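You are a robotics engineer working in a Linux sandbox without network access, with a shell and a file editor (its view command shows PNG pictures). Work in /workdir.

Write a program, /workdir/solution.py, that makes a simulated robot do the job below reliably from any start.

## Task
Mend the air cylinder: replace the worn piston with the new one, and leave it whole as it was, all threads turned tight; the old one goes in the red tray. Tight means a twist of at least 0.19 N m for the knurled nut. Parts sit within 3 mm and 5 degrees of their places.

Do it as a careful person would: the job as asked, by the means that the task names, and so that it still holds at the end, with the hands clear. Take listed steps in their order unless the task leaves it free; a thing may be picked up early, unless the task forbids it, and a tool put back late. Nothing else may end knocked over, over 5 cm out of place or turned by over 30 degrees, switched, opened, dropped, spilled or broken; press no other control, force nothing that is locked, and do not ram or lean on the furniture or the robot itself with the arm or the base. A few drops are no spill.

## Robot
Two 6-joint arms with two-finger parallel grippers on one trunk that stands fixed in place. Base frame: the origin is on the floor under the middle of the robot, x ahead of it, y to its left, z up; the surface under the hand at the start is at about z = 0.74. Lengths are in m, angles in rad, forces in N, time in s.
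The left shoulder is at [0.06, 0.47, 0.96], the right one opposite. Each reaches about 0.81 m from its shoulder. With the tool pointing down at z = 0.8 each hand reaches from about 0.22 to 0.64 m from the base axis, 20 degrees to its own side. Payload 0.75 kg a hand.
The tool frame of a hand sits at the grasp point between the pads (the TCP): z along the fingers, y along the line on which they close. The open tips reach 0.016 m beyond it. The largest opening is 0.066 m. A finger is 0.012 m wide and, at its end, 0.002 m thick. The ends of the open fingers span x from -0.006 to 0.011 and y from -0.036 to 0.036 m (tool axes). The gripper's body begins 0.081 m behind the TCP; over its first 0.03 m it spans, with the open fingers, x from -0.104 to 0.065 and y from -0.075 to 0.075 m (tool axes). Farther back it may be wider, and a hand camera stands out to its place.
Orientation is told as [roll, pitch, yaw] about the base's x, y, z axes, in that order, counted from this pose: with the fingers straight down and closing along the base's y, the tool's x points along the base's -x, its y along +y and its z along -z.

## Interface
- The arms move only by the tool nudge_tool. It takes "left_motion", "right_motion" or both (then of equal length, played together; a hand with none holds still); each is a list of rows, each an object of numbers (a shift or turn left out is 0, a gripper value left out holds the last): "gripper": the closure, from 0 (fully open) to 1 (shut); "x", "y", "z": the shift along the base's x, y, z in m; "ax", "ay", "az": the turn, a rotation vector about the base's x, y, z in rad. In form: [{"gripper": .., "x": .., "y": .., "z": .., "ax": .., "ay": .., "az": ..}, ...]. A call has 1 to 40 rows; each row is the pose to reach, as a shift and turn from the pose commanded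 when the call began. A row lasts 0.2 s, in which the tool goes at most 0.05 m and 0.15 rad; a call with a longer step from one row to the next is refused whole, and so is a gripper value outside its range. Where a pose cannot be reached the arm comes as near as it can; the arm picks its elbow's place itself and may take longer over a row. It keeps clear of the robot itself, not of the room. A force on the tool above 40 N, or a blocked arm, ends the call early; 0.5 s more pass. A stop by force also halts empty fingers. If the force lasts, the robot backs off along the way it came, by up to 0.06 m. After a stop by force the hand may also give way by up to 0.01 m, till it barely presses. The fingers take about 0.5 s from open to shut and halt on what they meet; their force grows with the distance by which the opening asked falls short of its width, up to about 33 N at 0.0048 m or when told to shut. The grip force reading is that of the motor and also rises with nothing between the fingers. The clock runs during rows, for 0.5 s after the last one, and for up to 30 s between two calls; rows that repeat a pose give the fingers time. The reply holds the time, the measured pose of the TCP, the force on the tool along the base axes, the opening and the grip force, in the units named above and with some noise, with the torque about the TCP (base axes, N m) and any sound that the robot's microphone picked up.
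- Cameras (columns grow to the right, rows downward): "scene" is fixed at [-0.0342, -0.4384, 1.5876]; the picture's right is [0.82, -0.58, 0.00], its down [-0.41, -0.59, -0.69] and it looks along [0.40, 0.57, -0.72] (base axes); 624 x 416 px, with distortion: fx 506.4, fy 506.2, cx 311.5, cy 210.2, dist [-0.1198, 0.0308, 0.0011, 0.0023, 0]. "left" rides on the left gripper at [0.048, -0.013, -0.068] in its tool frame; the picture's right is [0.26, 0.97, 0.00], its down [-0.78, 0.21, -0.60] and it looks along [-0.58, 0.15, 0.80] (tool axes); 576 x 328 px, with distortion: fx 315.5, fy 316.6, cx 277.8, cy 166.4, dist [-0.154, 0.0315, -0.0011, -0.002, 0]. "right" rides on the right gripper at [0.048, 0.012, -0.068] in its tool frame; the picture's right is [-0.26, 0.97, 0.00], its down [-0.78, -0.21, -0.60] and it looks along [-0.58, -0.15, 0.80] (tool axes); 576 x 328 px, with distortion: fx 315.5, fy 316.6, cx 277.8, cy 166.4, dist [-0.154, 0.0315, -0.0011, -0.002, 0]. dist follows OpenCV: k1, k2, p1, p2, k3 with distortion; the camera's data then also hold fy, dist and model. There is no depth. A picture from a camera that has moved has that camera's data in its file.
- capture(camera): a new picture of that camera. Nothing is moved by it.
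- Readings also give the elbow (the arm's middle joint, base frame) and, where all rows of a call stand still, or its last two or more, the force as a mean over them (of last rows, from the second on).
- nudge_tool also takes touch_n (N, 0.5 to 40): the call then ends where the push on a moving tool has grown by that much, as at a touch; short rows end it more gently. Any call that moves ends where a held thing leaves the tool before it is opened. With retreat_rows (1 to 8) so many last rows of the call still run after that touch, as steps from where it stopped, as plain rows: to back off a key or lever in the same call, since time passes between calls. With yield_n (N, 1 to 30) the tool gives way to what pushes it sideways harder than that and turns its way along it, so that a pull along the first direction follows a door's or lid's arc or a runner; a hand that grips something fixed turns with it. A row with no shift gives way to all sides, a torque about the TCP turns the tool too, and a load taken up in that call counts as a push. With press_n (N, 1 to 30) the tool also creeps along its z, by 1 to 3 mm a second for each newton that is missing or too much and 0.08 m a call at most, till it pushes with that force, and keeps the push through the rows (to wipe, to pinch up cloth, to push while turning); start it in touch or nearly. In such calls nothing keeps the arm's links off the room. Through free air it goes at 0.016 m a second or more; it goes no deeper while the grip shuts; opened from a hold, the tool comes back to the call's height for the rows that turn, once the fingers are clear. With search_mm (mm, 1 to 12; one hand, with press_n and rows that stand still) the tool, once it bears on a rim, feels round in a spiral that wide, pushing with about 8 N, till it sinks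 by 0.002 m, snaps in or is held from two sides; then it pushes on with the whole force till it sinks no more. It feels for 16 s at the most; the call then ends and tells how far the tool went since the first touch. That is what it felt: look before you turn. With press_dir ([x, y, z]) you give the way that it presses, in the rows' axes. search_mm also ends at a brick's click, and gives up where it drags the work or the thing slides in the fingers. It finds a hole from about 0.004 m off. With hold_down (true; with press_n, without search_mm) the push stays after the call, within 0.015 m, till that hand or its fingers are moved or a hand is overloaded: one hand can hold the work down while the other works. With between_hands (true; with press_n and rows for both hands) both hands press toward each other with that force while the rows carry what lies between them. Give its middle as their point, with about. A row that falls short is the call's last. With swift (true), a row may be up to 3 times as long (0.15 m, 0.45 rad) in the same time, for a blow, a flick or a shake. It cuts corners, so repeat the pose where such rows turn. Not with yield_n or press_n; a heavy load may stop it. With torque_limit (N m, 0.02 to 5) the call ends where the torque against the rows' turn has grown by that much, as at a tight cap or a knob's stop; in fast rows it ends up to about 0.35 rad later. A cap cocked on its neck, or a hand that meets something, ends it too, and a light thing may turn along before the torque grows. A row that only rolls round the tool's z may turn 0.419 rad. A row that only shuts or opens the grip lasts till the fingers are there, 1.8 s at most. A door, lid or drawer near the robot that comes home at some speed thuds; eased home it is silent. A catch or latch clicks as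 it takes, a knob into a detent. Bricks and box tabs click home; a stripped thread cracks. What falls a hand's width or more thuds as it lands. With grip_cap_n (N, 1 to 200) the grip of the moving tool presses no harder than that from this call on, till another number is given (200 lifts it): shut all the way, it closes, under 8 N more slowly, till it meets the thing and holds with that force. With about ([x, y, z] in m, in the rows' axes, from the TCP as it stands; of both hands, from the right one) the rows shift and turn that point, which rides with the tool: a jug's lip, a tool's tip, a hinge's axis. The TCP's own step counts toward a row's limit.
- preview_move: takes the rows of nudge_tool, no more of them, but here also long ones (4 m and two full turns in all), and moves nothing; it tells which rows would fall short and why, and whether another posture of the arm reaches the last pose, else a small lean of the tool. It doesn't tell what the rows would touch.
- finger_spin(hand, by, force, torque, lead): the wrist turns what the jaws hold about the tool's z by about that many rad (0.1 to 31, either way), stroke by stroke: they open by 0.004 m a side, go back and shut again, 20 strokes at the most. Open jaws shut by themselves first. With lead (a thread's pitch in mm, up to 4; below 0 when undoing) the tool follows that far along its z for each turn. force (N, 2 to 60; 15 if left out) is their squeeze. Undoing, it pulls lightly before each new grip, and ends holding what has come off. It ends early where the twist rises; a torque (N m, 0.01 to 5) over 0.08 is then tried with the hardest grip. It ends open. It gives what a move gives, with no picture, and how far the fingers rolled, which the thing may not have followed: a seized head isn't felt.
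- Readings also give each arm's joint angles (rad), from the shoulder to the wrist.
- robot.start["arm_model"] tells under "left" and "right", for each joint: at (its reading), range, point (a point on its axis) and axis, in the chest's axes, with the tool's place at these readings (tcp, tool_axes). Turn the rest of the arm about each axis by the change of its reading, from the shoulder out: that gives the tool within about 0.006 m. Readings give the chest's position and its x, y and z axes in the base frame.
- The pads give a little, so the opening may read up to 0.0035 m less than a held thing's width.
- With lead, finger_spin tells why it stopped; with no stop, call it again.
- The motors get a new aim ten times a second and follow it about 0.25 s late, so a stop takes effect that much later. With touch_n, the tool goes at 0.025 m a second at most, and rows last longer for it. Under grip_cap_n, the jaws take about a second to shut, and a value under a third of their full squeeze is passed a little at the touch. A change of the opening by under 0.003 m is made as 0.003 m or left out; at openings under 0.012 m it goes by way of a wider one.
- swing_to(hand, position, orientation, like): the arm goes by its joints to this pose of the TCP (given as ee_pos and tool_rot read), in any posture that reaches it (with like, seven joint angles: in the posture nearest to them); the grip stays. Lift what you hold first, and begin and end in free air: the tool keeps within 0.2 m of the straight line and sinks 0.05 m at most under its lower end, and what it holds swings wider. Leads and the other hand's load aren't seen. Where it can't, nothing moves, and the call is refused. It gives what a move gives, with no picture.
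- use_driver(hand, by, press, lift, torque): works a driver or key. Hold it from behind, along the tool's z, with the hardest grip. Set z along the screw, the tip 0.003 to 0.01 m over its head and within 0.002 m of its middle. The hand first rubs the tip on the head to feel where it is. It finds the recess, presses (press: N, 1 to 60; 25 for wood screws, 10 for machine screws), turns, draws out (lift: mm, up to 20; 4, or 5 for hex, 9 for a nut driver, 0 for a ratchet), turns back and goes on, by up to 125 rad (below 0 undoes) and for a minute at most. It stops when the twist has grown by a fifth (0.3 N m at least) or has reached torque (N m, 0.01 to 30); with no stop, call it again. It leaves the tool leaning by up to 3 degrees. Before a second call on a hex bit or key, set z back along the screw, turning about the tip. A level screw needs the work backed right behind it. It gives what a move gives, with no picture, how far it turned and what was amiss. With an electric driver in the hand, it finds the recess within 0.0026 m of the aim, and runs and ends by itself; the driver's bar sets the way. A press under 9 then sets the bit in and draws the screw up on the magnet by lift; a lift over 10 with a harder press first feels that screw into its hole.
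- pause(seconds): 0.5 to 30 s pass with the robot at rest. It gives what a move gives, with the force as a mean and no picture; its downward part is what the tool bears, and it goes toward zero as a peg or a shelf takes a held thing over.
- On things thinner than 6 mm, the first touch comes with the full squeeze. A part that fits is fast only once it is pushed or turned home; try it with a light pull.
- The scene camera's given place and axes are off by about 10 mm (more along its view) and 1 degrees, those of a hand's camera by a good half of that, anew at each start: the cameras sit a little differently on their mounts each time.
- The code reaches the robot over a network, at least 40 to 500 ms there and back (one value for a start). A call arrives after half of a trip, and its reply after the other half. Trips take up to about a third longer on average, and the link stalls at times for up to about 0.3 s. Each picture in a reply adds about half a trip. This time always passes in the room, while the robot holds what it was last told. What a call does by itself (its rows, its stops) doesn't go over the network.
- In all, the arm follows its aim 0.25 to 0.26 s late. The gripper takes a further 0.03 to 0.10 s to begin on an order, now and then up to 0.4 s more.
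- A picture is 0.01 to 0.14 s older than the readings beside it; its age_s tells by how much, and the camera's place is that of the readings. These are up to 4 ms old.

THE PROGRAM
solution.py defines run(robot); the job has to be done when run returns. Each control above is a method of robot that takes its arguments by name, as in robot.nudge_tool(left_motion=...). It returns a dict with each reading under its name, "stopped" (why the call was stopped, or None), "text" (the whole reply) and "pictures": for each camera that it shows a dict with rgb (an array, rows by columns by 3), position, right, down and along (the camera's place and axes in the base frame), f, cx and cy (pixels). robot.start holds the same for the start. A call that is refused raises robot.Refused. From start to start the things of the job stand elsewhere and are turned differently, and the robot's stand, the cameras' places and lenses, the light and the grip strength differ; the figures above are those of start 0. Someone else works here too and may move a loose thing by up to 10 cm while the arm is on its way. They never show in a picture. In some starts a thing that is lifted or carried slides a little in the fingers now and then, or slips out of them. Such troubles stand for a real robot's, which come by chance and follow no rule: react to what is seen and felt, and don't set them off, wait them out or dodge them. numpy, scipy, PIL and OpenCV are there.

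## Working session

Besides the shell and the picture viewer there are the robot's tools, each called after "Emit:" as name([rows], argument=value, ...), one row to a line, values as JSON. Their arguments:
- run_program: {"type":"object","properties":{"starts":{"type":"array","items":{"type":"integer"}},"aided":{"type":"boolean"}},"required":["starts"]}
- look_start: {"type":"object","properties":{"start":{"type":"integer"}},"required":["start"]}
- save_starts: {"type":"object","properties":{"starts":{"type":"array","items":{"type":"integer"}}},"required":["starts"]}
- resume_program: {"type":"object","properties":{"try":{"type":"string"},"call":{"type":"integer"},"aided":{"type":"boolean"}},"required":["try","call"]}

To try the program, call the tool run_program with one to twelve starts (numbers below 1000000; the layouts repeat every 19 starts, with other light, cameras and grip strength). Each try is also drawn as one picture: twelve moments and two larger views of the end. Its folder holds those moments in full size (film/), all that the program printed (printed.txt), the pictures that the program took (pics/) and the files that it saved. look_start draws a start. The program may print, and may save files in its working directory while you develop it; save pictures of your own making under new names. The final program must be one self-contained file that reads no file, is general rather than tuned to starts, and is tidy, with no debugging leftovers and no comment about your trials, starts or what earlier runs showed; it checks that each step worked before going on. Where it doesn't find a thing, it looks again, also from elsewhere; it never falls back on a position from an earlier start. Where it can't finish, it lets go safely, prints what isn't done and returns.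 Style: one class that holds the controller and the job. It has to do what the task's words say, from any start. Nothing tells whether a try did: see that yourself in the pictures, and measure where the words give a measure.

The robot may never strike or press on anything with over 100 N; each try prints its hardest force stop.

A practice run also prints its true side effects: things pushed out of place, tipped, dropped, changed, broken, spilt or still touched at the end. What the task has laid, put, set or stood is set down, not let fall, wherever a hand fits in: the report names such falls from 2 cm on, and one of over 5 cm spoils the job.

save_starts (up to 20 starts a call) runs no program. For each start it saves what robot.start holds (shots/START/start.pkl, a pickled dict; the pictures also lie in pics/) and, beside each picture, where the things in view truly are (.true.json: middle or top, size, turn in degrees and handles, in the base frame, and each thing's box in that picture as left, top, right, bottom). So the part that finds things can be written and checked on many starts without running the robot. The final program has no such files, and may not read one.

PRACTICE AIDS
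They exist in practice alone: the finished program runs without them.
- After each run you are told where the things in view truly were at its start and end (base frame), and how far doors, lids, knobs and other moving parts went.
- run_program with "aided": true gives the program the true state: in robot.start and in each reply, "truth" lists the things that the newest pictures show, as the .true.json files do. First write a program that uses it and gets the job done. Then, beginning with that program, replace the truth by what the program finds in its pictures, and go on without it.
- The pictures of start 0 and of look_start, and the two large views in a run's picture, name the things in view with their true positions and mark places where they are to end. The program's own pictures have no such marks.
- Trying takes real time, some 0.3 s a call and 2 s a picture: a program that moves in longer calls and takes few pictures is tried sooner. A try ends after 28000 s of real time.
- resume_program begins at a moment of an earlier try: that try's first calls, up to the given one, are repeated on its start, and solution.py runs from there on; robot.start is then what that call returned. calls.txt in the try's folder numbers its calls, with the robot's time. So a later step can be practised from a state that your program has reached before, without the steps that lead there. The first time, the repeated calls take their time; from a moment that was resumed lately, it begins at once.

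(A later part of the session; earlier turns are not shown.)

Emit:
run_program(starts=[130,116,136,138,141,142,143,144,145,147,148,149], aided=true)

```text
start 130: the program ran to its end; ended at 1742 s after 866 calls; force stops 0; side effects: none; picture: runs/035_start130/film.png
truly, at the start (base frame, m): new piston middle [0.346, 0.168, 0.802], turned 25.0 degrees; cylinder head middle [0.426, -0.01, 0.839], turned -90.0 degrees; knurled nut middle [0.388, 0.028, 0.846], turned -90.0 degrees; knurled nut middle [0.464, 0.028, 0.846], turned -90.0 degrees; knurled nut middle [0.388, -0.048, 0.846], turned -90.0 degrees; knurled nut middle [0.464, -0.048, 0.846], turned -90.0 degrees; worn piston middle [0.426, -0.01, 0.832], turned -90.0 degrees; red tray top [0.506, 0.171, 0.744], turned -97.0 degrees; red tray middle [0.506, 0.171, 0.755], turned -97.0 degrees; black lead middle [0.388, 0.39, 0.743]; black plug middle [0.512, 0.365, 0.746], turned -90.0 degrees; cylinder leaflet middle [0.749, -0.062, 0.873], turned -97.0 degrees
truly, at the end (base frame, m): new piston middle [0.426, -0.01, 0.832], turned 18.0 degrees; cylinder head middle [0.426, -0.01, 0.839], turned -90.0 degrees; knurled nut middle [0.388, 0.028, 0.846], turned -116.0 degrees; knurled nut middle [0.464, -0.048, 0.846], turned -105.0 degrees; worn piston middle [0.51, 0.172, 0.806], turned -71.0 degrees; red tray top [0.506, 0.171, 0.744], turned -97.0 degrees; black lead middle [0.388, 0.49, 0.743]; black lead middle [0.388, 0.39, 0.743]; black plug middle [0.512, 0.365, 0.746], turned -90.0 degrees
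The cylinder is mended.

start 116: the program ran to its end; ended at 1957 s after 884 calls; force stops 0; side effects: none; picture: runs/035_start116/film.png
truly, at the start (base frame, m): new piston middle [0.51, -0.178, 0.802], turned -157.0 degrees; cylinder head middle [0.376, -0.16, 0.839], turned -90.0 degrees; knurled nut middle [0.338, -0.122, 0.846], turned -90.0 degrees; knurled nut middle [0.414, -0.122, 0.846], turned -90.0 degrees; knurled nut middle [0.338, -0.198, 0.846], turned -90.0 degrees; knurled nut middle [0.414, -0.198, 0.846], turned -90.0 degrees; worn piston middle [0.376, -0.16, 0.832], turned -90.0 degrees; red tray top [0.381, 0.081, 0.744], turned -87.0 degrees; red tray middle [0.381, 0.081, 0.755], turned -87.0 degrees; black lead middle [0.338, 0.24, 0.743]; black plug middle [0.462, 0.215, 0.746], turned -90.0 degrees; black plug middle [0.462, 0.265, 0.746], turned -90.0 degrees; cylinder leaflet middle [0.725, -0.109, 0.873], turned -90.0 degrees; black lead middle [0.338, 0.34, 0.743]
truly, at the end (base frame, m): new piston middle [0.376, -0.16, 0.832], turned -145.0 degrees; cylinder head middle [0.376, -0.16, 0.839], turned -90.0 degrees; knurled nut middle [0.338, -0.122, 0.846], turned -132.0 degrees; knurled nut middle [0.414, -0.122, 0.846], turned -21.0 degrees; knurled nut middle [0.338, -0.198, 0.846], turned -110.0 degrees; knurled nut middle [0.414, -0.198, 0.846], turned 154.0 degrees; worn piston middle [0.381, 0.082, 0.806], turned -75.0 degrees; red tray top [0.381, 0.081, 0.744], turned -87.0 degrees; black lead middle [0.338, 0.34, 0.743]; black plug middle [0.462, 0.414, 0.746], turned -90.0 degrees; black plug middle [0.462, 0.365, 0.746], turned -90.0 degrees; black plug middle [0.462, 0.315,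 0.746], turned -90.0 degrees; black lead middle [0.338, 0.24, 0.743]; black plug middle [0.462, 0.265, 0.746], turned -90.0 degrees; black plug middle [0.462, 0.215, 0.746], turned -90.0 degrees
The cylinder is mended.

start 136: the program ran to its end; ended at 1872 s after 842 calls; force stops 0; side effects: none; picture: runs/035_start136/film.png
truly, at the start (base frame, m): new piston middle [0.333, 0.22, 0.802], turned 21.0 degrees; cylinder head middle [0.426, -0.01, 0.839], turned -90.0 degrees; knurled nut middle [0.388, 0.028, 0.846], turned -90.0 degrees; knurled nut middle [0.464, 0.028, 0.846], turned -90.0 degrees; knurled nut middle [0.388, -0.048, 0.846], turned -90.0 degrees; knurled nut middle [0.464, -0.048, 0.846], turned -90.0 degrees; worn piston middle [0.426, -0.01, 0.832], turned -90.0 degrees; red tray top [0.52, 0.146, 0.744], turned 75.0 degrees; red tray middle [0.52, 0.146, 0.755], turned 75.0 degrees; black lead middle [0.388, 0.39, 0.743]
truly, at the end (base frame, m): new piston middle [0.426, -0.01, 0.832], turned 10.0 degrees; cylinder head middle [0.426, -0.01, 0.839], turned -90.0 degrees; knurled nut middle [0.388, 0.028, 0.846], turned 64.0 degrees; knurled nut middle [0.464, 0.028, 0.846], turned -112.0 degrees; knurled nut middle [0.388, -0.048, 0.846], turned -133.0 degrees; knurled nut middle [0.464, -0.048, 0.846], turned -19.0 degrees; worn piston middle [0.522, 0.146, 0.806], turned -73.0 degrees; red tray top [0.52, 0.146, 0.744], turned 75.0 degrees; black lead middle [0.388, 0.39, 0.743]; black plug middle [0.512, 0.415, 0.746], turned -90.0 degrees; black plug middle [0.512, 0.365, 0.746], turned -90.0 degrees
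The cylinder is mended.

start 138: the program ran to its end; ended at 1830 s after 831 calls; force stops 0; side effects: none; picture: runs/035_start138/film.png
truly, at the start (base frame, m): new piston middle [0.292, 0.015, 0.802], turned 166.0 degrees; cylinder head middle [0.376, -0.16, 0.839], turned -90.0 degrees; knurled nut middle [0.338, -0.122, 0.846], turned -90.0 degrees; knurled nut middle [0.414, -0.122, 0.846], turned -90.0 degrees; knurled nut middle [0.338, -0.198, 0.846], turned -90.0 degrees; knurled nut middle [0.414, -0.198, 0.846], turned -90.0 degrees; worn piston middle [0.376, -0.16, 0.832], turned -90.0 degrees; red tray top [0.458, 0.03, 0.744], turned -88.0 degrees; red tray middle [0.458, 0.03, 0.755], turned -88.0 degrees; black lead middle [0.338, 0.24, 0.743]; black plug middle [0.462, 0.265, 0.746], turned -90.0 degrees; black plug middle [0.462, 0.315, 0.746], turned -90.0 degrees; black lead middle [0.338, 0.34, 0.743]; black plug middle [0.462, 0.365, 0.746], turned -90.0 degrees; cylinder leaflet middle [0.725, -0.119, 0.873], turned -75.0 degrees
truly, at the end (base frame, m): new piston middle [0.376, -0.16, 0.832], turned 126.0 degrees; cylinder head middle [0.377, -0.16, 0.839], turned -90.0 degrees; knurled nut middle [0.414, -0.122, 0.846], turned -99.0 degrees; knurled nut middle [0.338, -0.198, 0.846], turned -117.0 degrees; knurled nut middle [0.414, -0.198, 0.846], turned -116.0 degrees; worn piston middle [0.464, 0.031, 0.806], turned -83.0 degrees; red tray top [0.458, 0.03, 0.744], turned -88.0 degrees; black lead middle [0.338, 0.34, 0.743]; black plug middle [0.462, 0.414, 0.746], turned -90.0 degrees; black plug middle [0.462, 0.365, 0.746], turned -90.0 degrees; black lead middle [0.338, 0.24, 0.743];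 black plug middle [0.462, 0.315, 0.746], turned -90.0 degrees; black plug middle [0.462, 0.265, 0.746], turned -90.0 degrees; black plug middle [0.462, 0.215, 0.746], turned -90.0 degrees; yellow plug middle [0.462, 0.664, 0.746], turned -90.0 degrees; yellow lead middle [0.338, 0.74, 0.743]
The cylinder is mended.

start 141: the program ran to its end; ended at 1880 s after 831 calls; force stops 0; side effects: none; picture: runs/035_start141/film.png
truly, at the start (base frame, m): new piston middle [0.332, 0.173, 0.802], turned 116.0 degrees; cylinder head middle [0.426, -0.06, 0.839], turned -90.0 degrees; knurled nut middle [0.388, -0.022, 0.846], turned -90.0 degrees; knurled nut middle [0.464, -0.022, 0.846], turned -90.0 degrees; knurled nut middle [0.388, -0.098, 0.846], turned -90.0 degrees; knurled nut middle [0.464, -0.098, 0.846], turned -90.0 degrees; worn piston middle [0.426, -0.06, 0.832], turned -90.0 degrees; red tray top [0.495, 0.106, 0.744], turned -105.0 degrees; red tray middle [0.495, 0.106, 0.755], turned -105.0 degrees; black lead middle [0.388, 0.34, 0.743]; black plug middle [0.512, 0.315, 0.746], turned -90.0 degrees; black lead middle [0.388, 0.44, 0.743]
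truly, at the end (base frame, m): new piston middle [0.426, -0.06, 0.832], turned 72.0 degrees; cylinder head middle [0.426, -0.059, 0.839], turned -90.0 degrees; knurled nut middle [0.388, -0.022, 0.846], turned -89.0 degrees; knurled nut middle [0.464, -0.022, 0.846], turned 19.0 degrees; knurled nut middle [0.388, -0.098, 0.846], turned -114.0 degrees; knurled nut middle [0.464, -0.098, 0.846], turned -114.0 degrees; worn piston middle [0.497, 0.109, 0.806], turned -60.0 degrees; red tray top [0.495, 0.106, 0.744], turned -105.0 degrees; black lead middle [0.388, 0.44, 0.743]; black lead middle [0.388, 0.34, 0.743]; black plug middle [0.512, 0.465, 0.746], turned -90.0 degrees; black plug middle [0.512, 0.415, 0.746], turned -90.0 degrees; black plug middle [0.512, 0.514, 0.746], turned -90.0 degrees; black plug middle [0.512, 0.365, 0.746], turned -90.0 degrees; black plug middle [0.512, 0.315, 0.746], turned -90.0 degrees
The cylinder is mended.

start 142: the program ran to its end; ended at 1659 s after 840 calls; force stops 0; side effects: none; picture: runs/035_start142/film.png
truly, at the start (base frame, m): new piston middle [0.337, 0.173, 0.802], turned -174.0 degrees; cylinder head middle [0.426, -0.06, 0.839], turned -90.0 degrees; knurled nut middle [0.388, -0.022, 0.846], turned -90.0 degrees; knurled nut middle [0.388, -0.098, 0.846], turned -90.0 degrees; knurled nut middle [0.464, -0.098, 0.846], turned -90.0 degrees; worn piston middle [0.426, -0.06, 0.832], turned -90.0 degrees; red tray top [0.495, 0.14, 0.744], turned -118.0 degrees; red tray middle [0.495, 0.14, 0.755], turned -118.0 degrees; black lead middle [0.388, 0.34, 0.743]; black plug middle [0.512, 0.315, 0.746], turned -90.0 degrees; black plug middle [0.512, 0.365, 0.746], turned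 -90.0 degrees; black lead middle [0.388, 0.44, 0.743]; black plug middle [0.512, 0.415, 0.746], turned -90.0 degrees
truly, at the end (base frame, m): new piston middle [0.426, -0.06, 0.832], turned 159.0 degrees; cylinder head middle [0.425, -0.06, 0.839], turned -90.0 degrees; knurled nut middle [0.388, -0.022, 0.846], turned -128.0 degrees; knurled nut middle [0.464, -0.022, 0.846], turned -152.0 degrees; knurled nut middle [0.388, -0.098, 0.846], turned -138.0 degrees; knurled nut middle [0.464, -0.098, 0.846], turned -113.0 degrees; worn piston middle [0.502, 0.138, 0.806], turned -57.0 degrees; red tray top [0.495, 0.14, 0.744], turned -118.0 degrees; black lead middle [0.388, 0.34, 0.743]; black plug middle [0.512, 0.365, 0.746], turned -90.0 degrees; black plug middle [0.512, 0.315, 0.746], turned -90.0 degrees
The cylinder is mended.

start 143: the program ran to its end; ended at 1776 s after 839 calls; force stops 0; side effects: none; picture: runs/035_start143/film.png
truly, at the start (base frame, m): new piston middle [0.323, 0.053, 0.802], turned 16.0 degrees; cylinder head middle [0.426, -0.11, 0.839], turned -90.0 degrees; knurled nut middle [0.388, -0.072, 0.846], turned -90.0 degrees; knurled nut middle [0.464, -0.072, 0.846], turned -90.0 degrees; knurled nut middle [0.388, -0.148, 0.846], turned -90.0 degrees; knurled nut middle [0.464, -0.148, 0.846], turned -90.0 degrees; worn piston middle [0.426, -0.11, 0.832], turned -90.0 degrees; red tray top [0.496, 0.083, 0.744], turned -69.0 degrees; black lead middle [0.388, 0.29, 0.743]; red tray middle [0.496, 0.083, 0.755], turned -69.0 degrees; black plug middle [0.512, 0.265, 0.746], turned -90.0 degrees
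truly, at the end (base frame, m): new piston middle [0.426, -0.11, 0.832], turned -2.0 degrees; cylinder head middle [0.426, -0.11, 0.839], turned -90.0 degrees; knurled nut middle [0.388, -0.072, 0.846], turned -108.0 degrees; knurled nut middle [0.464, -0.072, 0.846], turned -112.0 degrees; knurled nut middle [0.388, -0.148, 0.846], turned -110.0 degrees; knurled nut middle [0.464, -0.148, 0.846], turned 46.0 degrees; worn piston middle [0.498, 0.084, 0.806], turned -83.0 degrees; red tray top [0.496, 0.083, 0.744], turned -69.0 degrees; black lead middle [0.388, 0.39, 0.743]; black lead middle [0.388, 0.29, 0.743]; black plug middle [0.512, 0.464, 0.746], turned -90.0 degrees; black plug middle [0.512, 0.415, 0.746], turned -90.0 degrees; black plug middle [0.512, 0.365, 0.746], turned -90.0 degrees; black plug middle [0.512, 0.315, 0.746], turned -90.0 degrees; black plug middle [0.512, 0.265, 0.746], turned -90.0 degrees
The cylinder is mended.

start 144: the program ran to its end; ended at 1729 s after 830 calls; force stops 0; side effects: none; picture: runs/035_start144/film.png
truly, at the start (base frame, m): new piston middle [0.393, 0.075, 0.802], turned -86.0 degrees; cylinder head middle [0.476, -0.16, 0.839], turned -90.0 degrees; knurled nut middle [0.438, -0.122, 0.846], turned -90.0 degrees; knurled nut middle [0.514, -0.122, 0.846], turned -90.0 degrees; knurled nut middle [0.438, -0.198, 0.846], turned -90.0 degrees; knurled nut middle [0.514, -0.198, 0.846], turned -90.0 degrees; worn piston middle [0.476, -0.16, 0.832], turned -90.0 degrees; red tray top [0.564, -0.002, 0.744], turned -109.0 degrees; black lead middle [0.438, 0.24, 0.743]; red tray middle [0.564, -0.002, 0.755], turned -109.0 degrees; black plug middle [0.562, 0.215, 0.746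], turned -90.0 degrees; black lead middle [0.438, 0.34, 0.743]
truly, at the end (base frame, m): new piston middle [0.476, -0.16, 0.832], turned -107.0 degrees; cylinder head middle [0.477, -0.16, 0.839], turned -90.0 degrees; knurled nut middle [0.438, -0.122, 0.846], turned -147.0 degrees; knurled nut middle [0.514, -0.122, 0.846], turned -119.0 degrees; knurled nut middle [0.438, -0.198, 0.846], turned -117.0 degrees; knurled nut middle [0.514, -0.198, 0.846], turned 108.0 degrees; worn piston middle [0.564, -0.002, 0.806], turned -83.0 degrees; red tray top [0.564, -0.002, 0.744], turned -109.0 degrees; black lead middle [0.438, 0.34, 0.743]; black lead middle [0.438, 0.24, 0.743]; black plug middle [0.562, 0.414, 0.746], turned -90.0 degrees; black plug middle [0.562, 0.365, 0.746], turned -90.0 degrees; black plug middle [0.562, 0.315, 0.746], turned -90.0 degrees; black plug middle [0.562, 0.265, 0.746], turned -90.0 degrees
The cylinder is mended.

start 145: the program ran to its end; ended at 2097 s after 1011 calls; force stops 0; side effects: none; picture: runs/035_start145/film.png
truly, at the start (base frame, m): new piston middle [0.39, 0.05, 0.802], turned -52.0 degrees; cylinder head middle [0.476, -0.11, 0.839], turned -90.0 degrees; knurled nut middle [0.438, -0.072, 0.846], turned -90.0 degrees; knurled nut middle [0.514, -0.072, 0.846], turned -90.0 degrees; knurled nut middle [0.438, -0.148, 0.846], turned -90.0 degrees; knurled nut middle [0.514, -0.148, 0.846], turned -90.0 degrees; worn piston middle [0.476, -0.11, 0.832], turned -90.0 degrees; red tray top [0.534, 0.056, 0.744], turned -89.0 degrees; red tray middle [0.534, 0.056, 0.755], turned -89.0 degrees; black lead middle [0.438, 0.29, 0.743]
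truly, at the end (base frame, m): new piston middle [0.476, -0.11, 0.832], turned -71.0 degrees; cylinder head middle [0.476, -0.11, 0.839], turned -90.0 degrees; knurled nut middle [0.438, -0.072, 0.846], turned -140.0 degrees; knurled nut middle [0.514, -0.072, 0.846], turned -177.0 degrees; knurled nut middle [0.438, -0.148, 0.846], turned -120.0 degrees; knurled nut middle [0.514, -0.148, 0.846], turned -142.0 degrees; worn piston middle [0.531, 0.057, 0.806], turned -83.0 degrees; red tray top [0.533, 0.069, 0.744], turned -92.0 degrees; black lead middle [0.438, 0.39, 0.743]; black lead middle [0.438, 0.29, 0.743]; black plug middle [0.562, 0.415, 0.746], turned -90.0 degrees; black plug middle [0.562, 0.464, 0.746], turned -90.0 degrees; black plug middle [0.562, 0.365, 0.746], turned -90.0 degrees; black plug middle [0.562, 0.315, 0.746], turned -90.0 degrees; black plug middle [0.562, 0.265, 0.746], turned -90.0 degrees
The cylinder is mended.

start 147: the program ran to its end; ended at 1715 s after 844 calls; force stops 0; side effects: none; picture: runs/035_start147/film.png
truly, at the start (base frame, m): new piston middle [0.335, 0.098, 0.802], turned -177.0 degrees; cylinder head middle [0.426, -0.11, 0.839], turned -90.0 degrees; knurled nut middle [0.388, -0.072, 0.846], turned -90.0 degrees; knurled nut middle [0.464, -0.072, 0.846], turned -90.0 degrees; knurled nut middle [0.388, -0.148, 0.846], turned -90.0 degrees; knurled nut middle [0.464, -0.148, 0.846], turned -90.0 degrees; worn piston middle [0.426, -0.11, 0.832], turned -90.0 degrees; red tray top [0.494, 0.057, 0.744], turned -89.0 degrees; red tray middle [0.494, 0.057, 0.755], turned -89.0 degrees; black lead middle [0.388, 0.29, 0.743]
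truly, at the end (base frame, m): new piston middle [0.426, -0.11, 0.832], turned 165.0 degrees; cylinder head middle [0.427, -0.109, 0.839], turned -90.0 degrees; knurled nut middle [0.388, -0.072, 0.846], turned -149.0 degrees; knurled nut middle [0.464, -0.072, 0.846], turned -46.0 degrees; knurled nut middle [0.388, -0.148, 0.846], turned -120.0 degrees; knurled nut middle [0.464, -0.148, 0.846], turned -112.0 degrees; worn piston middle [0.496, 0.055, 0.806], turned -85.0 degrees; red tray top [0.494, 0.057, 0.744], turned -89.0 degrees; black lead middle [0.388, 0.39, 0.743]; black lead middle [0.388, 0.29, 0.743]; black plug middle [0.512, 0.415, 0.746], turned -90.0 degrees; black plug middle [0.512, 0.464, 0.746], turned -90.0 degrees; black plug middle [0.512, 0.365, 0.746], turned -90.0 degrees; black plug middle [0.512, 0.315, 0.746], turned -90.0 degrees; black plug middle [0.512, 0.265, 0.746], turned -90.0 degrees
The cylinder is mended.

start 148: the program ran to its end; ended at 2527 s after 985 calls; force stops 0; side effects: none; picture: runs/035_start148/film.png
truly, at the start (base frame, m): new piston middle [0.361, 0.038, 0.802], turned 178.0 degrees; cylinder head middle [0.426, -0.11, 0.839], turned -90.0 degrees; knurled nut middle [0.388, -0.072, 0.846], turned -90.0 degrees; knurled nut middle [0.464, -0.072, 0.846], turned -90.0 degrees; knurled nut middle [0.388, -0.148, 0.846], turned -90.0 degrees; knurled nut middle [0.464, -0.148, 0.846], turned -90.0 degrees; worn piston middle [0.426, -0.11, 0.832], turned -90.0 degrees; red tray top [0.511, 0.06, 0.744], turned -101.0 degrees; red tray middle [0.511, 0.06, 0.755], turned -101.0 degrees; black lead middle [0.388, 0.29, 0.743]; black plug middle [0.512, 0.265, 0.746],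 turned -90.0 degrees; black plug middle [0.512, 0.315, 0.746], turned -90.0 degrees; black lead middle [0.388, 0.39, 0.743]; black plug middle [0.512, 0.365, 0.746], turned -90.0 degrees
truly, at the end (base frame, m): new piston middle [0.426, -0.11, 0.832], turned 163.0 degrees; cylinder head middle [0.426, -0.11, 0.839], turned -90.0 degrees; knurled nut middle [0.388, -0.072, 0.846], turned -123.0 degrees; knurled nut middle [0.464, -0.072, 0.846], turned 10.0 degrees; knurled nut middle [0.388, -0.148, 0.846], turned -124.0 degrees; knurled nut middle [0.464, -0.148, 0.846], turned -119.0 degrees; worn piston middle [0.541, 0.062, 0.806], turned -59.0 degrees; red tray top [0.54, 0.065, 0.744], turned -111.0 degrees; black lead middle [0.388, 0.39, 0.743]; black lead middle [0.388, 0.29, 0.743]; black plug middle [0.512, 0.464, 0.746], turned -90.0 degrees; black plug middle [0.512, 0.415, 0.746], turned -90.0 degrees; black plug middle [0.512, 0.365, 0.746], turned -90.0 degrees; black plug middle [0.512, 0.315, 0.746], turned -90.0 degrees; black plug middle [0.512, 0.265, 0.746], turned -90.0 degrees
The cylinder is mended.

start 149: the program ran to its end; ended at 1813 s after 858 calls; force stops 0; side effects: none; picture: runs/035_start149/film.png
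truly, at the start (base frame, m): new piston middle [0.346, 0.168, 0.802], turned 25.0 degrees; cylinder head middle [0.426, -0.01, 0.839], turned -90.0 degrees; knurled nut middle [0.388, 0.028, 0.846], turned -90.0 degrees; knurled nut middle [0.464, 0.028, 0.846], turned -90.0 degrees; knurled nut middle [0.388, -0.048, 0.846], turned -90.0 degrees; knurled nut middle [0.464, -0.048, 0.846], turned -90.0 degrees; worn piston middle [0.426, -0.01, 0.832], turned -90.0 degrees; red tray top [0.506, 0.171, 0.744], turned -97.0 degrees; red tray middle [0.506, 0.171, 0.755], turned -97.0 degrees; black plug middle [0.512, 0.365, 0.746], turned -90.0 degrees; black lead middle [0.388, 0.39, 0.743]; black plug middle [0.512, 0.415, 0.746], turned -90.0 degrees; black plug middle [0.512, 0.465, 0.746], turned -90.0 degrees; black lead middle [0.388, 0.49, 0.743]; black plug middle [0.512, 0.515, 0.746], turned -90.0 degrees; black plug middle [0.512, 0.564, 0.746], turned -90.0 degrees
truly, at the end (base frame, m): new piston middle [0.426, -0.01, 0.832], turned 19.0 degrees; cylinder head middle [0.426, -0.011, 0.839], turned -90.0 degrees; knurled nut middle [0.388, 0.028, 0.846], turned -175.0 degrees; knurled nut middle [0.464, 0.028, 0.846], turned -126.0 degrees; knurled nut middle [0.388, -0.048, 0.846], turned -40.0 degrees; knurled nut middle [0.464, -0.048, 0.846], turned -120.0 degrees; worn piston middle [0.508, 0.169, 0.806], turned -72.0 degrees; red tray top [0.506, 0.171, 0.744], turned -97.0 degrees; black lead middle [0.388, 0.49, 0.743]; black lead middle [0.388, 0.39, 0.743]; black plug middle [0.512, 0.465, 0.746], turned -90.0 degrees; black plug middle [0.512, 0.415, 0.746], turned -90.0 degrees; black plug middle [0.512, 0.515, 0.746], turned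 -90.0 degrees; black plug middle [0.512, 0.365, 0.746], turned -90.0 degrees; black plug middle [0.512, 0.564, 0.746], turned -90.0 degrees
The cylinder is mended.
```

```bash
cd /workdir; for s in 130 116 136 138 141 142 143 144 145 147 148 149; do echo "#### $s"; grep '^!!' runs/035_start$s/dev.log | cut -c1-170; done; echo; cat /tmp/fz/a.txt /tmp/fz/b.txt | grep -c ' ok '; cat /tmp/fz/a.txt /tmp/fz/b.txt | grep -v ' ok ' | cut -c1-170 | head -70
```

```text
#### 130
#### 116
!! #504 t=1266.9 nudge_tool | heard: thud / stopped in row 9 (right hand): the held thing left the tool; the commanded pose is now the measured one
!! RECOVER the nut slipped out of the fingers | persist attempt run_on travel cross rise rise move follow follow send
!! RECOVER a pose is out of the right arm's reach | persist attempt locate locate travel cross rise rise move follow follow solve
!! RECOVER a pose is out of the right arm's reach | persist attempt locate locate travel cross rise rise move follow follow solve
!! RECOVER a pose is out of the right arm's reach | persist attempt locate locate travel cross rise rise move follow follow solve
!! RECOVER a pose is out of the right arm's reach | persist attempt pick move follow follow solve
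!! RECOVER a pose is out of the right arm's reach | persist attempt locate locate travel cross move follow follow solve
#### 136
#### 138
!! #323 t=822.0 nudge_tool | right hand out of reach, approached as far as the arm can: row 20 (row 20: joint 5 at its end (1 is at the shoulder); short by 0.008 m and 0.
!! RECOVER the right arm was held up | persist attempt put_aside set_down set_down travel cross move follow follow
#### 141
#### 142
#### 143
!! #250 t=630.4 nudge_tool | heard: thud / stopped in row 13 (right hand): the held thing left the tool; the commanded pose is now the measured one
!! RECOVER the nut slipped out of the fingers | persist attempt put_aside set_down set_down travel cross move follow follow send
!! #367 t=896.4 nudge_tool | stopped in row 9 (right hand): the held thing left the tool; the commanded pose is now the measured one
!! RECOVER the head slipped out of the fingers | persist attempt pick rise rise move follow follow send
#### 144
#### 145
!! #154 t=380.1 nudge_tool | stopped in row 11 (right hand): the held thing left the tool; the commanded pose is now the measured one
!! RECOVER the nut slipped out of the fingers | persist attempt pick move follow follow send
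!! #209 t=521.2 nudge_tool | heard: thud / stopped in row 6 (left hand): the held thing left the tool; the commanded pose is now the measured one
!! RECOVER the nut slipped out of the fingers | persist attempt put_aside set_down set_down travel cross rise rise move follow follow send
!! #392 t=939.9 nudge_tool | stopped in row 6 (left hand): the held thing left the tool; the commanded pose is now the measured one
!! RECOVER the new piston slipped out of the fingers | persist attempt put_aside set_down set_down travel cross rise rise move follow follow send
!! #405 t=961.8 nudge_tool | stopped in row 5 (left hand): the held thing left the tool; the commanded pose is now the measured one
!! RECOVER the new piston slipped out of the fingers | persist attempt put_aside set_down set_down travel cross rise rise move follow follow send
!! #562 t=1298.6 nudge_tool | stopped in row 3 (left hand): the torque grew by the amount asked; the commanded pose is now the measured one
!! #568 t=1307.6 nudge_tool | stopped in row 3 (left hand): the torque grew by the amount asked; the commanded pose is now the measured one
!! #573 t=1314.9 nudge_tool | stopped in row 3 (left hand): the torque grew by the amount asked; the commanded pose is now the measured one
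!! #578 t=1322.4 nudge_tool | stopped in row 3 (left hand): the torque grew by the amount asked; the commanded pose is now the measured one
!! #583 t=1329.8 nudge_tool | stopped in row 3 (left hand): the torque grew by the amount asked; the commanded pose is now the measured one
!! #588 t=1337.5 nudge_tool | stopped in row 3 (left hand): the torque grew by the amount asked; the commanded pose is now the measured one
!! #593 t=1345.1 nudge_tool | stopped in row 3 (left hand): the torque grew by the amount asked; the commanded pose is now the measured one
!! #598 t=1352.8 nudge_tool | stopped in row 3 (left hand): the torque grew by the amount asked; the commanded pose is now the measured one
!! #664 t=1510.8 nudge_tool | stopped in row 7 (right hand): the held thing left the tool; the commanded pose is now the measured one
!! RECOVER the nut slipped out of the fingers | persist attempt pick rise rise move follow follow send
#### 147
!! #246 t=601.6 nudge_tool | heard: thud / stopped in row 7 (right hand): the held thing left the tool; the commanded pose is now the measured one
!! RECOVER the nut slipped out of the fingers | persist attempt put_aside set_down set_down travel cross move follow follow send
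#### 148
!! RECOVER something is in the way of the worn piston | persist attempt lay_in_tray set_down set_down
!! #305 t=755.5 nudge_tool | stopped in row 7 (right hand): the arm was blocked; the commanded pose is now the measured one
!! #311 t=767.8 nudge_tool | stopped in row 6 (right hand): the arm was blocked; the commanded pose is now the measured one
!! RECOVER the worn piston is not to be found | persist attempt locate locate
!! #448 t=1482.2 nudge_tool | stopped in row 5 (left hand): the arm was blocked; the commanded pose is now the measured one
!! RECOVER the worn piston slipped out of the fingers | persist attempt put_aside set_down set_down travel cross move follow follow send
#### 149
!! #453 t=1074.8 nudge_tool | stopped in row 4 (left hand): the torque grew by the amount asked; the commanded pose is now the measured one

47
     !! recover a pose is out of the right arm's reach persist attempt locate travel cross solve
     !! recover a pose is out of the left arm's reach persist attempt locate travel cross solve
     !! recover a pose is out of the left arm's reach persist attempt locate travel cross solve
     !! recover a pose is out of the right arm's reach ist attempt put_aside set_down set_down travel cross move follow solve
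== layout 0 seed 1007 drops (1, 2, 12) FAIL there is no room to grip the nut clock 337 picks 12 cpu 91
     !! recover there is no room to grip the nut persist attempt pick pick
     !! recover there is no room to grip the nut persist attempt pick pick
     !! recover there is no room to grip the nut persist attempt pick pick
     !! recover there is no room to grip the nut persist attempt pick pick
     !! touch left new piston -3.2 trial go remove_nuts take_off locate travel send where
     !! recover a pose is out of the left arm's reach ist attempt put_aside set_down set_down travel cross move follow solve
     !! long row [ 0.0001  0.0001  0.0002  0.1813 -0.0986 -0.2309]
     !! long row [ 0.     -0.0001  0.0002  0.1781 -0.0983 -0.2335]
     !! recover a pose is out of the right arm's reach persist attempt locate travel cross move follow solve
     !! recover a pose is out of the right arm's reach persist attempt locate travel cross move follow solve
     !! recover a pose is out of the right arm's reach persist attempt locate travel cross solve
     !! recover a pose is out of the right arm's reach persist attempt locate travel cross solve
== layout 6 seed 1013 drops (3, 8, 13) FAIL there is no room to grip the nut clock 505 picks 14 cpu 62
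     !! recover there is no room to grip the nut persist attempt pick pick
     !! recover there is no room to grip the nut persist attempt pick pick
     !! recover there is no room to grip the nut persist attempt pick pick
     !! recover there is no room to grip the nut persist attempt pick pick
== layout 7 seed 1014 drops (7, 8, 10) FAIL the new piston is not to be found clock 1377 picks 8 cpu 114
     !! recover the new piston is not to be found persist attempt locate
     !! recover the new piston is not to be found persist attempt locate
     !! recover the new piston is not to be found persist attempt locate
     !! touch left new piston -2.1 trial go fit_piston fit pick pick send where
     !! touch left cyl -3.0 trial go fit_piston fit pick pick send where
     !! recover a pose is out of the left arm's reach ist attempt put_aside set_down set_down travel cross move follow solve
     !! touch left table -5.4 trial go fit_piston fit recover recover let_go send where
== layout 11 seed 1018 drops (3, 10, 15) FAIL there is no room to grip the nut clock 1289 picks 26 cpu 65
     !! recover there is no room to grip the nut persist attempt pick pick
     !! recover there is no room to grip the nut persist attempt pick pick
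     !! recover there is no room to grip the nut persist attempt pick pick
     !! recover there is no room to grip the nut persist attempt pick pick
== layout 12 seed 1019 drops (2, 4, 6) FAIL there is no room to grip the nut clock 561 picks 13 cpu 38
     !! recover there is no room to grip the nut persist attempt pick pick
     !! recover there is no room to grip the nut persist attempt pick pick
     !! recover there is no room to grip the nut persist attempt pick pick
     !! recover there is no room to grip the nut persist attempt pick pick
== layout 15 seed 1060 drops (2, 9, 16) FAIL a pose is out of the left arm's reach clock 545 picks 13 cpu 74
     !! recover there is no room to grip the nut persist attempt pick pick
     !! recover there is no room to grip the nut persist attempt pick pick
     !! recover a pose is out of the left arm's reach persist attempt pick pick move follow solve
     !! recover there is no room to grip the nut persist attempt pick pick
     !! recover a pose is out of the right arm's reach persist attempt locate travel cross solve
     !! recover a pose is out of the right arm's reach persist attempt locate travel cross move follow solve
     !! recover a pose is out of the right arm's reach persist attempt locate travel cross move follow solve
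     !! recover a pose is out of the right arm's reach persist attempt locate travel cross move follow solve
== layout 1 seed 1065 drops (7, 15, 16) FAIL the worn piston is not to be found clock 1453 picks 7 cpu 268
     !! recover the worn piston is not to be found persist attempt locate
     !! recover the worn piston is not to be found persist attempt locate
     !! recover the worn piston is not to be found persist attempt locate
     !! recover a pose is out of the right arm's reach persist attempt locate travel cross move follow solve
     !! recover a pose is out of the right arm's reach persist attempt locate travel cross move follow solve
     !! recover a pose is out of the right arm's reach persist attempt pick pick travel cross move follow solve
     !! touch left head -2.7 trial go remove_nuts take_off pick pick rise send where
     !! recover a pose is out of the left arm's reach persist attempt locate travel cross move follow solve
     !! recover a pose is out of the left arm's reach persist attempt locate travel cross move follow solve
     !! touch left new piston -7.8 trial go fit_piston fit pick pick send where
     !! touch left new piston -7.7 ston fit put_aside set_down set_down release rise send where
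     !! recover a pose is out of the left arm's reach persist attempt locate travel cross move follow solve
     !! recover a pose is out of the left arm's reach persist attempt locate travel cross move follow solve
     !! recover a pose is out of the left arm's reach persist attempt locate travel cross move follow solve
     !! recover a pose is out of the left arm's reach ist attempt put_aside set_down set_down travel cross move follow solve
== layout 12 seed 1076 drops (6, 8, 15) FAIL there is no room to grip the worn piston clock 697 picks 17 cpu 44
     !! recover there is no room to grip the worn piston persist attempt pick pick
     !! recover there is no room to grip the worn piston persist attempt pick pick
     !! recover there is no room to grip the worn piston persist attempt pick pick
     !! recover there is no room to grip the worn piston persist attempt pick pick
```

```bash
cd /workdir && awk '/putting the worn/{f=1} /fitting the new/{f=0} f' runs/035_start148/dev.log | cut -c1-260 | grep -v 'scan .* None $' | head -70; awk '/putting the worn/{f=1} /fitting the new/{f=0} f' runs/035_start148/dev.log | grep -c 'scan .* None $'
```

```text
== #280 t=701.0 putting the worn piston in the tray cpu 79
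  #284 sight right True 0.80 270 0.6 0.7 -0.2 -3.8 0.6 2.0
 #284 near worn piston [(0.83, 55), (0.75, 57), (0.58, 56), (0.64, 61)] [  0.1  -0.  -68. ] err [0.2 1.  0.5] tilt 0.1/0
 #284 located worn piston right lean 0.60 home
  #287 r rise 0.100 pos -1.0 -0.7 97.1 | tilt 0.59 q7 0.05 | lag -1 -5 -6 1 1 2 | F 0.3 -0.9 -5.5 Mz 0.0 | open 0.0153 33.2
  #288 grip worn piston 0.59 55 13 contact [ 2.1 -0.4 -1.9] axis [-0.572 -0.008] at [-4.4 -3.6 35.2] err [-0.2 -0.9 34.7] tilt 1.3/2 F [0.3, -0.9, -5.5]
  #292 grip worn piston 0.51 36 13 contact [ 4.4 -0.4  2.3] axis [-0.644 -0.012] at [ 82.7 165.3 -40.8] err [-0.9  0.9 31.5] tilt 4.6/1 F [1.4, 1.8, -4.5]
 #294 tray [ 87.9 170.9 -98. ] 78 [(array([ 0.085,  0.17 , -0.083]), -101.0)]
 #294 set_down worn piston [ 87.9 170.9 -94. ] clear 0.0
  #296 grip worn piston 0.54 42 13 contact [ 6.3 -0.   0.4] axis [-0.609 -0.   ] at [ 87.3 170.7 -60.8] err [-0.3  0.8 30.7] tilt 2.3/1 F [-1.6, -1.4, -4.7]
!! RECOVER something is in the way of the worn piston | persist attempt lay_in_tray set_down set_down
  #299 r rise 0.020 pos -0.9 -0.6 7.2 | tilt 0.71 q7 0.06 | lag 0 -17 -14 -2 13 3 | F 3.5 4.1 -5.9 Mz -0.01 | open 0.0153 32.9
  #300 grip worn piston 0.48 44 13 contact [ 5.2  0.1 -5.3] axis [-0.55   0.006] at [ 99.2 184.  -47.9] err [ 1.9  4.4 35.1] tilt 7.1/4 F [3.5, 4.1, -5.9]
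 #302 set_down worn piston [-23.8 252.5 -98. ] clear 16.5
!! #305 t=755.5 nudge_tool | stopped in row 7 (right hand): the arm was blocked; the commanded pose is now the measured one
  #307 r rise 0.020 pos -0.8 -0.3 5.5 | tilt 0.64 q7 0.06 | lag -1 -12 -29 2 23 -1 | F 6.4 8.3 -5.5 Mz 0.0 | open 0.0153 33.4
  #308 grip worn piston 0.55 54 13 contact [ 4.6  0.7 -7.1] axis [-0.523  0.023] at [ 41.9 212.9 -23.7] err [-0.7  2.2 38.6] tilt 5.5/1 F [6.4, 8.3, -5.5]
 #310 set_down worn piston [-43.8 262.5 -98. ] clear 36.4
!! #311 t=767.8 nudge_tool | stopped in row 6 (right hand): the arm was blocked; the commanded pose is now the measured one
  #316 r release z=65.4 tip 0.12 pos 456.7 121.7 903.3 | tilt 0.67 q7 0.06 | lag 3 12 2 -3 11 -2 | F 4.8 4.5 2.9 Mz 0.02 | open 0.0153 33.2
 #327 near worn piston [(0.39, 61), (0.0, 0), (0.32, 75), (0.0, 0), (0.0, 0), (0.4, 69), (0.33, 42), (0.3, 49), (0.83, 161), (0.37, 78)] [ 43.9 211.6 -81.1] err [-1.5  1.7 -2.7] tilt 25.6/27
 #330 near worn piston [(0.0, 0), (0.0, 0), (0.0, 0), (0.0, 0), (0.0, 0), (0.28, 19), (0.0, 0), (0.0, 0), (0.77, 53), (0.84, 59)] None NONE err [-1.5  1.7 -2.7] tilt 25.6/27
 #333 scan left worn piston [(0.4, 93), (0.45, 102), (0.24, 48), (0.5, 57), (0.44, 88), (0.85, 202), (0.45, 100), (0.47, 77), (0.83, 198)] [ 45.1 210.5 -79.3] err [ 0.6  0.4 -1.4] tilt 26.6/27
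 #336 near worn piston [(0.0, 0), (0.0, 0), (0.0, 0), (0.0, 0), (0.0, 0), (0.0, 0), (0.0, 0), (0.0, 0), (0.0, 0), (0.0, 0)] None NONE err [ 0.6  0.4 -1.4] tilt 26.6/27
 #338 scan scene worn piston [(0.56, 134), (0.68, 153), (0.56, 135), (0.72, 179), (0.57, 121)] [114.1 275.2 -50.7] err [  5.2  24.2 -49.4] tilt 109.3/27
 #341 near worn piston [(0.0, 0), (0.0, 0), (0.26, 60), (0.0, 0), (0.0, 0), (0.0, 0), (0.0, 0), (0.17, 27), (0.0, 0), (0.0, 0)] None NONE err [  5.2  24.2 -49.4] tilt 109.3/26
 #365 scan right worn piston [(0.4, 95), (0.53, 89), (0.53, 70), (0.51, 124), (0.72, 177)] [132.6 288.  -51.7] err [ 95.9  37.7 -49.8] tilt 108.7/23
 #372 near worn piston [(0.0, 0), (0.0, 0), (0.0, 0), (0.0, 0), (0.0, 0), (0.0, 0), (0.0, 0), (0.0, 0), (0.0, 0), (0.0, 0)] None NONE err [ 94.9  42.7 -49.8] tilt 108.7/25
 #374 scan scene worn piston [(0.43, 104), (0.0, 0), (0.66, 139), (0.44, 103), (0.73, 162)] [190.8 358.8 -48.4] err [139.  105.9 -48. ] tilt 110.2/24
 #379 near worn piston [(0.0, 0), (0.0, 0), (0.0, 0), (0.0, 0), (0.0, 0), (0.0, 0), (0.0, 0), (0.0, 0), (0.0, 0), (0.0, 0)] None NONE err [139.  101.9 -48. ] tilt 110.2/22
 #379 scan right worn piston [(0.45, 106), (0.52, 89), (0.52, 119), (0.5, 121), (0.67, 161)] [176.1 354.8 -56.5] err [119.4  94.1 -51. ] tilt 105.2/22
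 #383 near worn piston [(0.0, 0), (0.0, 0), (0.0, 0), (0.0, 0), (0.0, 0), (0.0, 0), (0.0, 0), (0.0, 0), (0.0, 0), (0.0, 0)] None NONE err [119.4  94.1 -51. ] tilt 105.2/22
 #408 scan right worn piston [(0.48, 85), (0.64, 98), (0.5, 104), (0.54, 119), (0.52, 85), (0.52, 90), (0.58, 98), (0.51, 122), (0.71, 170)] [ 52.3 210.8 -85.3] err [-20.  -11.5  -3.7] tilt 17.6/22
 #415 near worn piston [(0.0, 0), (0.0, 0), (0.0, 0), (0.0, 0), (0.0, 0), (0.26, 31), (0.0, 0), (0.0, 0), (0.25, 23), (0.27, 25)] None NONE err [-20.  -11.5  -3.7] tilt 17.6/22
!! RECOVER the worn piston is not to be found | persist attempt locate locate
 #430 tray [ 87.9 170.9 -98. ] 78 []
 #436 near worn piston [(0.0, 0), (0.0, 0), (0.0, 0), (0.0, 0), (0.0, 0), (0.31, 18), (0.0, 0), (0.0, 0), (0.84, 70), (0.88, 74)] [ 53.  208.7 -79.3] err [-0.6  0.5  0.5] tilt 22.4/22
 #436 located worn piston left lean 0.18 home
 #438 tray [ 87.9 170.9 -98. ] 78 [(array([ 0.084,  0.172, -0.083]), -101.0)]
  #442 l rise 0.030 pos 0.4 -0.7 27.4 | tilt 0.18 q7 0.04 | lag 0 -9 0 -2 4 -1 | F -0.1 -1.8 -5.4 Mz -0.02 | open 0.0154 32.9
  #443 grip worn piston 0.33 15 13 contact [ 4.4  0.  12.7] axis [-0.486  0.195] at [ 47.6 208.4 -52. ] err [-4.9 -4.5  1.8] tilt 22.3/16 F [-0.1, -1.8, -5.4]
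 #445 set_down worn piston [-23.8 252.5 -98. ] clear 17.9
!! #448 t=1482.2 nudge_tool | stopped in row 5 (left hand): the arm was blocked; the commanded pose is now the measured one
!! RECOVER the worn piston slipped out of the fingers | persist attempt put_aside set_down set_down travel cross move follow follow send
 #455 near worn piston [(0.1, 14), (0.21, 36), (0.0, 0), (0.0, 0), (0.0, 0), (0.26, 42), (0.0, 0), (0.18, 21), (0.32, 41)] None NONE err [ 32.4 -30.8   0.5] tilt 0.0/0
 #459 scan left worn piston [(0.73, 167)] [-66.7 281.2 -98.1] err [-1.   1.1  0.4] tilt 0.3/0
 #462 near worn piston [(0.71, 130), (0.0, 0), (0.19, 43), (0.0, 0), (0.23, 32), (0.3, 60), (0.22, 35), (0.25, 49), (0.36, 73)] [-68.1 282.  -96.9] err [-2.1  1.9  1.6] tilt 0.1/0
 #462 located worn piston left lean 0.00 [-66.7 281.2 -98.1]
  #465 l rise 0.030 pos -0.4 -0.6 28.3 | tilt 0.00 q7 0.01 | lag 0 -6 -2 -3 5 -2 | F 0.1 0.2 -5.3 Mz -0.02 | open 0.0154 32.7
  #466 grip worn piston 0.66 88 13 contact [2.2 0.  5.8] axis [-0.004 -0.001] at [-67.9 280.6 -68.7] err [-1.8  0.6  0.8] tilt 0.1/0 F [0.1, 0.2, -5.3]
 #468 set_down worn piston [-63.8 282.5 -98. ] clear 55.9
  #470 grip worn piston 0.68 91 13 contact [2.2 0.1 5.9] axis [-0.005 -0.001] at [-64.5 281.9 -63.4] err [-1.5  0.9  0.1] tilt 0.0/0 F [-0.4, 0.1, -5.2]
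  #471 l release z=0.7 tip 0.01 pos 353.1 186.7 844.6 | tilt 0.01 q7 0.01 | lag -1 6 6 2 1 2 | F 0.3 0.3 -2.2 Mz 0.03 | open 0.0154 33.2
 #476 tray [116.2 172.5 -98. ] 72 [(array([ 0.114,  0.175, -0.083]), -111.0)]
 #480 near worn piston [(0.75, 129), (0.0, 0), (0.27, 55), (0.0, 0), (0.24, 30), (0.3, 50), (0.31, 68), (0.25, 44), (0.38, 75)] [-62.6 281.  -97.6] err [-1.7  1.   0.9] tilt 0.1/0
 #480 located worn piston left lean 0.25 home
 #482 tray [116.2 172.5 -98. ] 72 [(array([ 0.114,  0.175, -0.083]), -111.0)]
  #485 l rise 0.030 pos 0.3 -0.2 28.8 | tilt 0.25 q7 0.00 | lag 0 -6 -1 0 4 -1 | F 1.2 -0.6 -5.4 Mz -0.02 | open 0.0154 32.7
  #486 grip worn piston 0.75 97 7 contact [3.5 0.1 5.9] axis [-0.251  0.004] at [-62.1 280.5 -68.5] err [-1.1  0.5  1. ] tilt 0.0/0 F [1.2, -0.6, -5.4]
  #490 grip worn piston 0.75 96 7 contact [3.4 0.1 6.1] axis [-0.253  0.005] at [116.  171.6 -34.2] err [ 1.1 -1.6  0.3] tilt 1.2/1 F [-4.3, 3.1, -5.3]
 #492 tray [116.2 172.5 -98. ] 72 [(array([ 0.114,  0.175, -0.083]), -111.0)]
 #492 set_down worn piston [116.2 172.5 -94. ] clear 0.0
  #494 grip worn piston 0.75 98 7 contact [3.3 0.1 6.1] axis [-0.248  0.003] at [116.4 170.5 -57.6] err [ 0.8 -0.8  0.9] tilt 0.9/1 F [-0.6, 0.7, -4.2]
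  #495 l release z=5.2 tip 0.01 pos 531.4 77.2 849.9 | tilt 0.26 q7 0.01 | lag -2 6 8 1 -2 -2 | F -1.7 0.7 -2.5 Mz -0.01 | open 0.0154 32.9
 #500 tray [116.2 172.5 -98. ] 72 [(array([ 0.114,  0.175, -0.083]), -111.0)]
 #503 near worn piston [(0.74, 92), (0.0, 0), (0.35, 84), (0.0, 0), (0.24, 21), (0.0, 0), (0.27, 63), (0.2, 22), (0.36, 51)] [118.7 169.2 -96.7] err [ 3.3 -2.5 -2.2] tilt 0.5/0
 #503 located worn piston left lean 1.02 [117.  170.8 -93.1]
 #505 tray [116.2 172.5 -98. ] 72 [(array([ 0.114,  0.175, -0.083]), -111.0)]
20
```

```bash
cd /workdir && grep -n "def is_upright" -A3 src/a_geom.py; grep -n "def tilt_of" -A3 src/a_geom.py; python3 dev/mont.py /tmp/g.png 3 1 runs/035_start148/caps/{0288,0292,0296,0327,0330,0336,0415,0436,0443}_*.png; awk '/#55[0-9] /{f=1} /#61[0-9] /{f=0} f' runs/035_start145/dev.log | cut -c1-200 | head -40
```

```text
155:def is_upright(pose):
156-    return pose[2, 2] > 0.9
157-
158-
150:def tilt_of(pose):
151-    """The angle of a pose's z from the vertical, up or down."""
152-    return float(np.arccos(np.clip(abs(pose[2, 2]), 0, 1)))
153-
  #553 grip nut 0.77 54 7 contact [ 0.5 -0.   8.2] axis [-0.55  -0.007] at [ 36.2 106.   32.1] err [-0.7  1.  -0.4] tilt 0.4/1 F [0.7, -0.8, 0.3]
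  #553 sight left True 0.79 96 -0.9 0.8 -0.1 -4.9 3.8 0.7
  #555 grip nut 0.73 51 13 contact [ 0.5 -0.   8.3] axis [-0.549 -0.006] at [37.9 38.3 19.8] err [0.9 0.3 1.3] tilt 0.2/1 F [2.2, -2.3, -0.7]
  #555 sight left True 0.78 80 0.5 0.0 0.9 1.9 4.1 3.3
  pass_rim 0.014 0.007500000000000001
  #557 l rim 4 part [0.  0.2 7.8] pos 0.0 0.2 1.3 | tilt 0.58 q7 -0.04 | lag 1 5 -3 -3 1 -5 | F 3.1 -3.4 0.6 Mz 0.01 | open 0.0234 33.1
!! #562 t=1298.6 nudge_tool | stopped in row 3 (left hand): the torque grew by the amount asked; the commanded pose is now the measured one
  #563 l stroke 2.9 h=7.5 pos -4.1 3.8 31.9 | tilt 0.58 q7 -2.82 | lag 2 2 -4 -8 4 2 | F 3.3 -2.7 3.9 Mz 0.02 | open 0.0242 33.0
!! #568 t=1307.6 nudge_tool | stopped in row 3 (left hand): the torque grew by the amount asked; the commanded pose is now the measured one
  #569 l stroke 2.9 h=7.5 pos -3.9 3.6 32.3 | tilt 0.58 q7 -2.82 | lag 0 1 -1 0 0 2 | F -0.5 1.0 0.8 Mz -0.03 | open 0.0242 33.1
!! #573 t=1314.9 nudge_tool | stopped in row 3 (left hand): the torque grew by the amount asked; the commanded pose is now the measured one
  #574 l stroke 2.9 h=7.5 pos -3.7 4.1 30.7 | tilt 0.58 q7 -2.84 | lag 0 0 -1 0 1 2 | F 2.3 -2.6 0.6 Mz 0.0 | open 0.0243 33.2
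!! #578 t=1322.4 nudge_tool | stopped in row 3 (left hand): the torque grew by the amount asked; the commanded pose is now the measured one
  #579 l stroke 2.9 h=7.4 pos -3.7 4.5 30.3 | tilt 0.57 q7 -2.83 | lag 0 0 1 0 -1 2 | F 1.7 -2.8 1.4 Mz -0.03 | open 0.0243 32.8
!! #583 t=1329.8 nudge_tool | stopped in row 3 (left hand): the torque grew by the amount asked; the commanded pose is now the measured one
  #584 l stroke 2.9 h=7.4 pos -3.5 4.7 27.8 | tilt 0.57 q7 -2.81 | lag 0 -1 2 -1 -1 0 | F 1.9 -2.7 0.6 Mz 0.03 | open 0.0245 33.0
!! #588 t=1337.5 nudge_tool | stopped in row 3 (left hand): the torque grew by the amount asked; the commanded pose is now the measured one
  #589 l stroke 2.9 h=7.4 pos -3.9 4.8 30.1 | tilt 0.58 q7 -2.81 | lag 1 0 0 -3 -1 -1 | F 2.2 -2.4 0.0 Mz 0.02 | open 0.0243 33.2
!! #593 t=1345.1 nudge_tool | stopped in row 3 (left hand): the torque grew by the amount asked; the commanded pose is now the measured one
  #594 l stroke 2.9 h=7.4 pos -3.2 4.2 27.4 | tilt 0.58 q7 -2.79 | lag 0 0 0 1 0 1 | F 2.9 -2.2 2.1 Mz -0.06 | open 0.0246 33.5
!! #598 t=1352.8 nudge_tool | stopped in row 3 (left hand): the torque grew by the amount asked; the commanded pose is now the measured one
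  #599 l stroke 2.9 h=7.4 pos -4.0 4.1 32.0 | tilt 0.57 q7 -2.79 | lag 0 1 -1 -1 -1 1 | F 3.3 -2.3 0.9 Mz -0.05 | open 0.0242 32.8
  #607 sight right False 0.97 31 -0.1 -0.0 -0.0 -0.3 0.1 0.3
 #607 near nut [(0.34, 21), (0.98, 61), (0.98, 61), (0.98, 61), (0.97, 60)] [38.1 38.4  7. ] err [ 0.1  0.4 -0.5] tilt 0.1/0
 #607 located nut right lean 0.07 home
```

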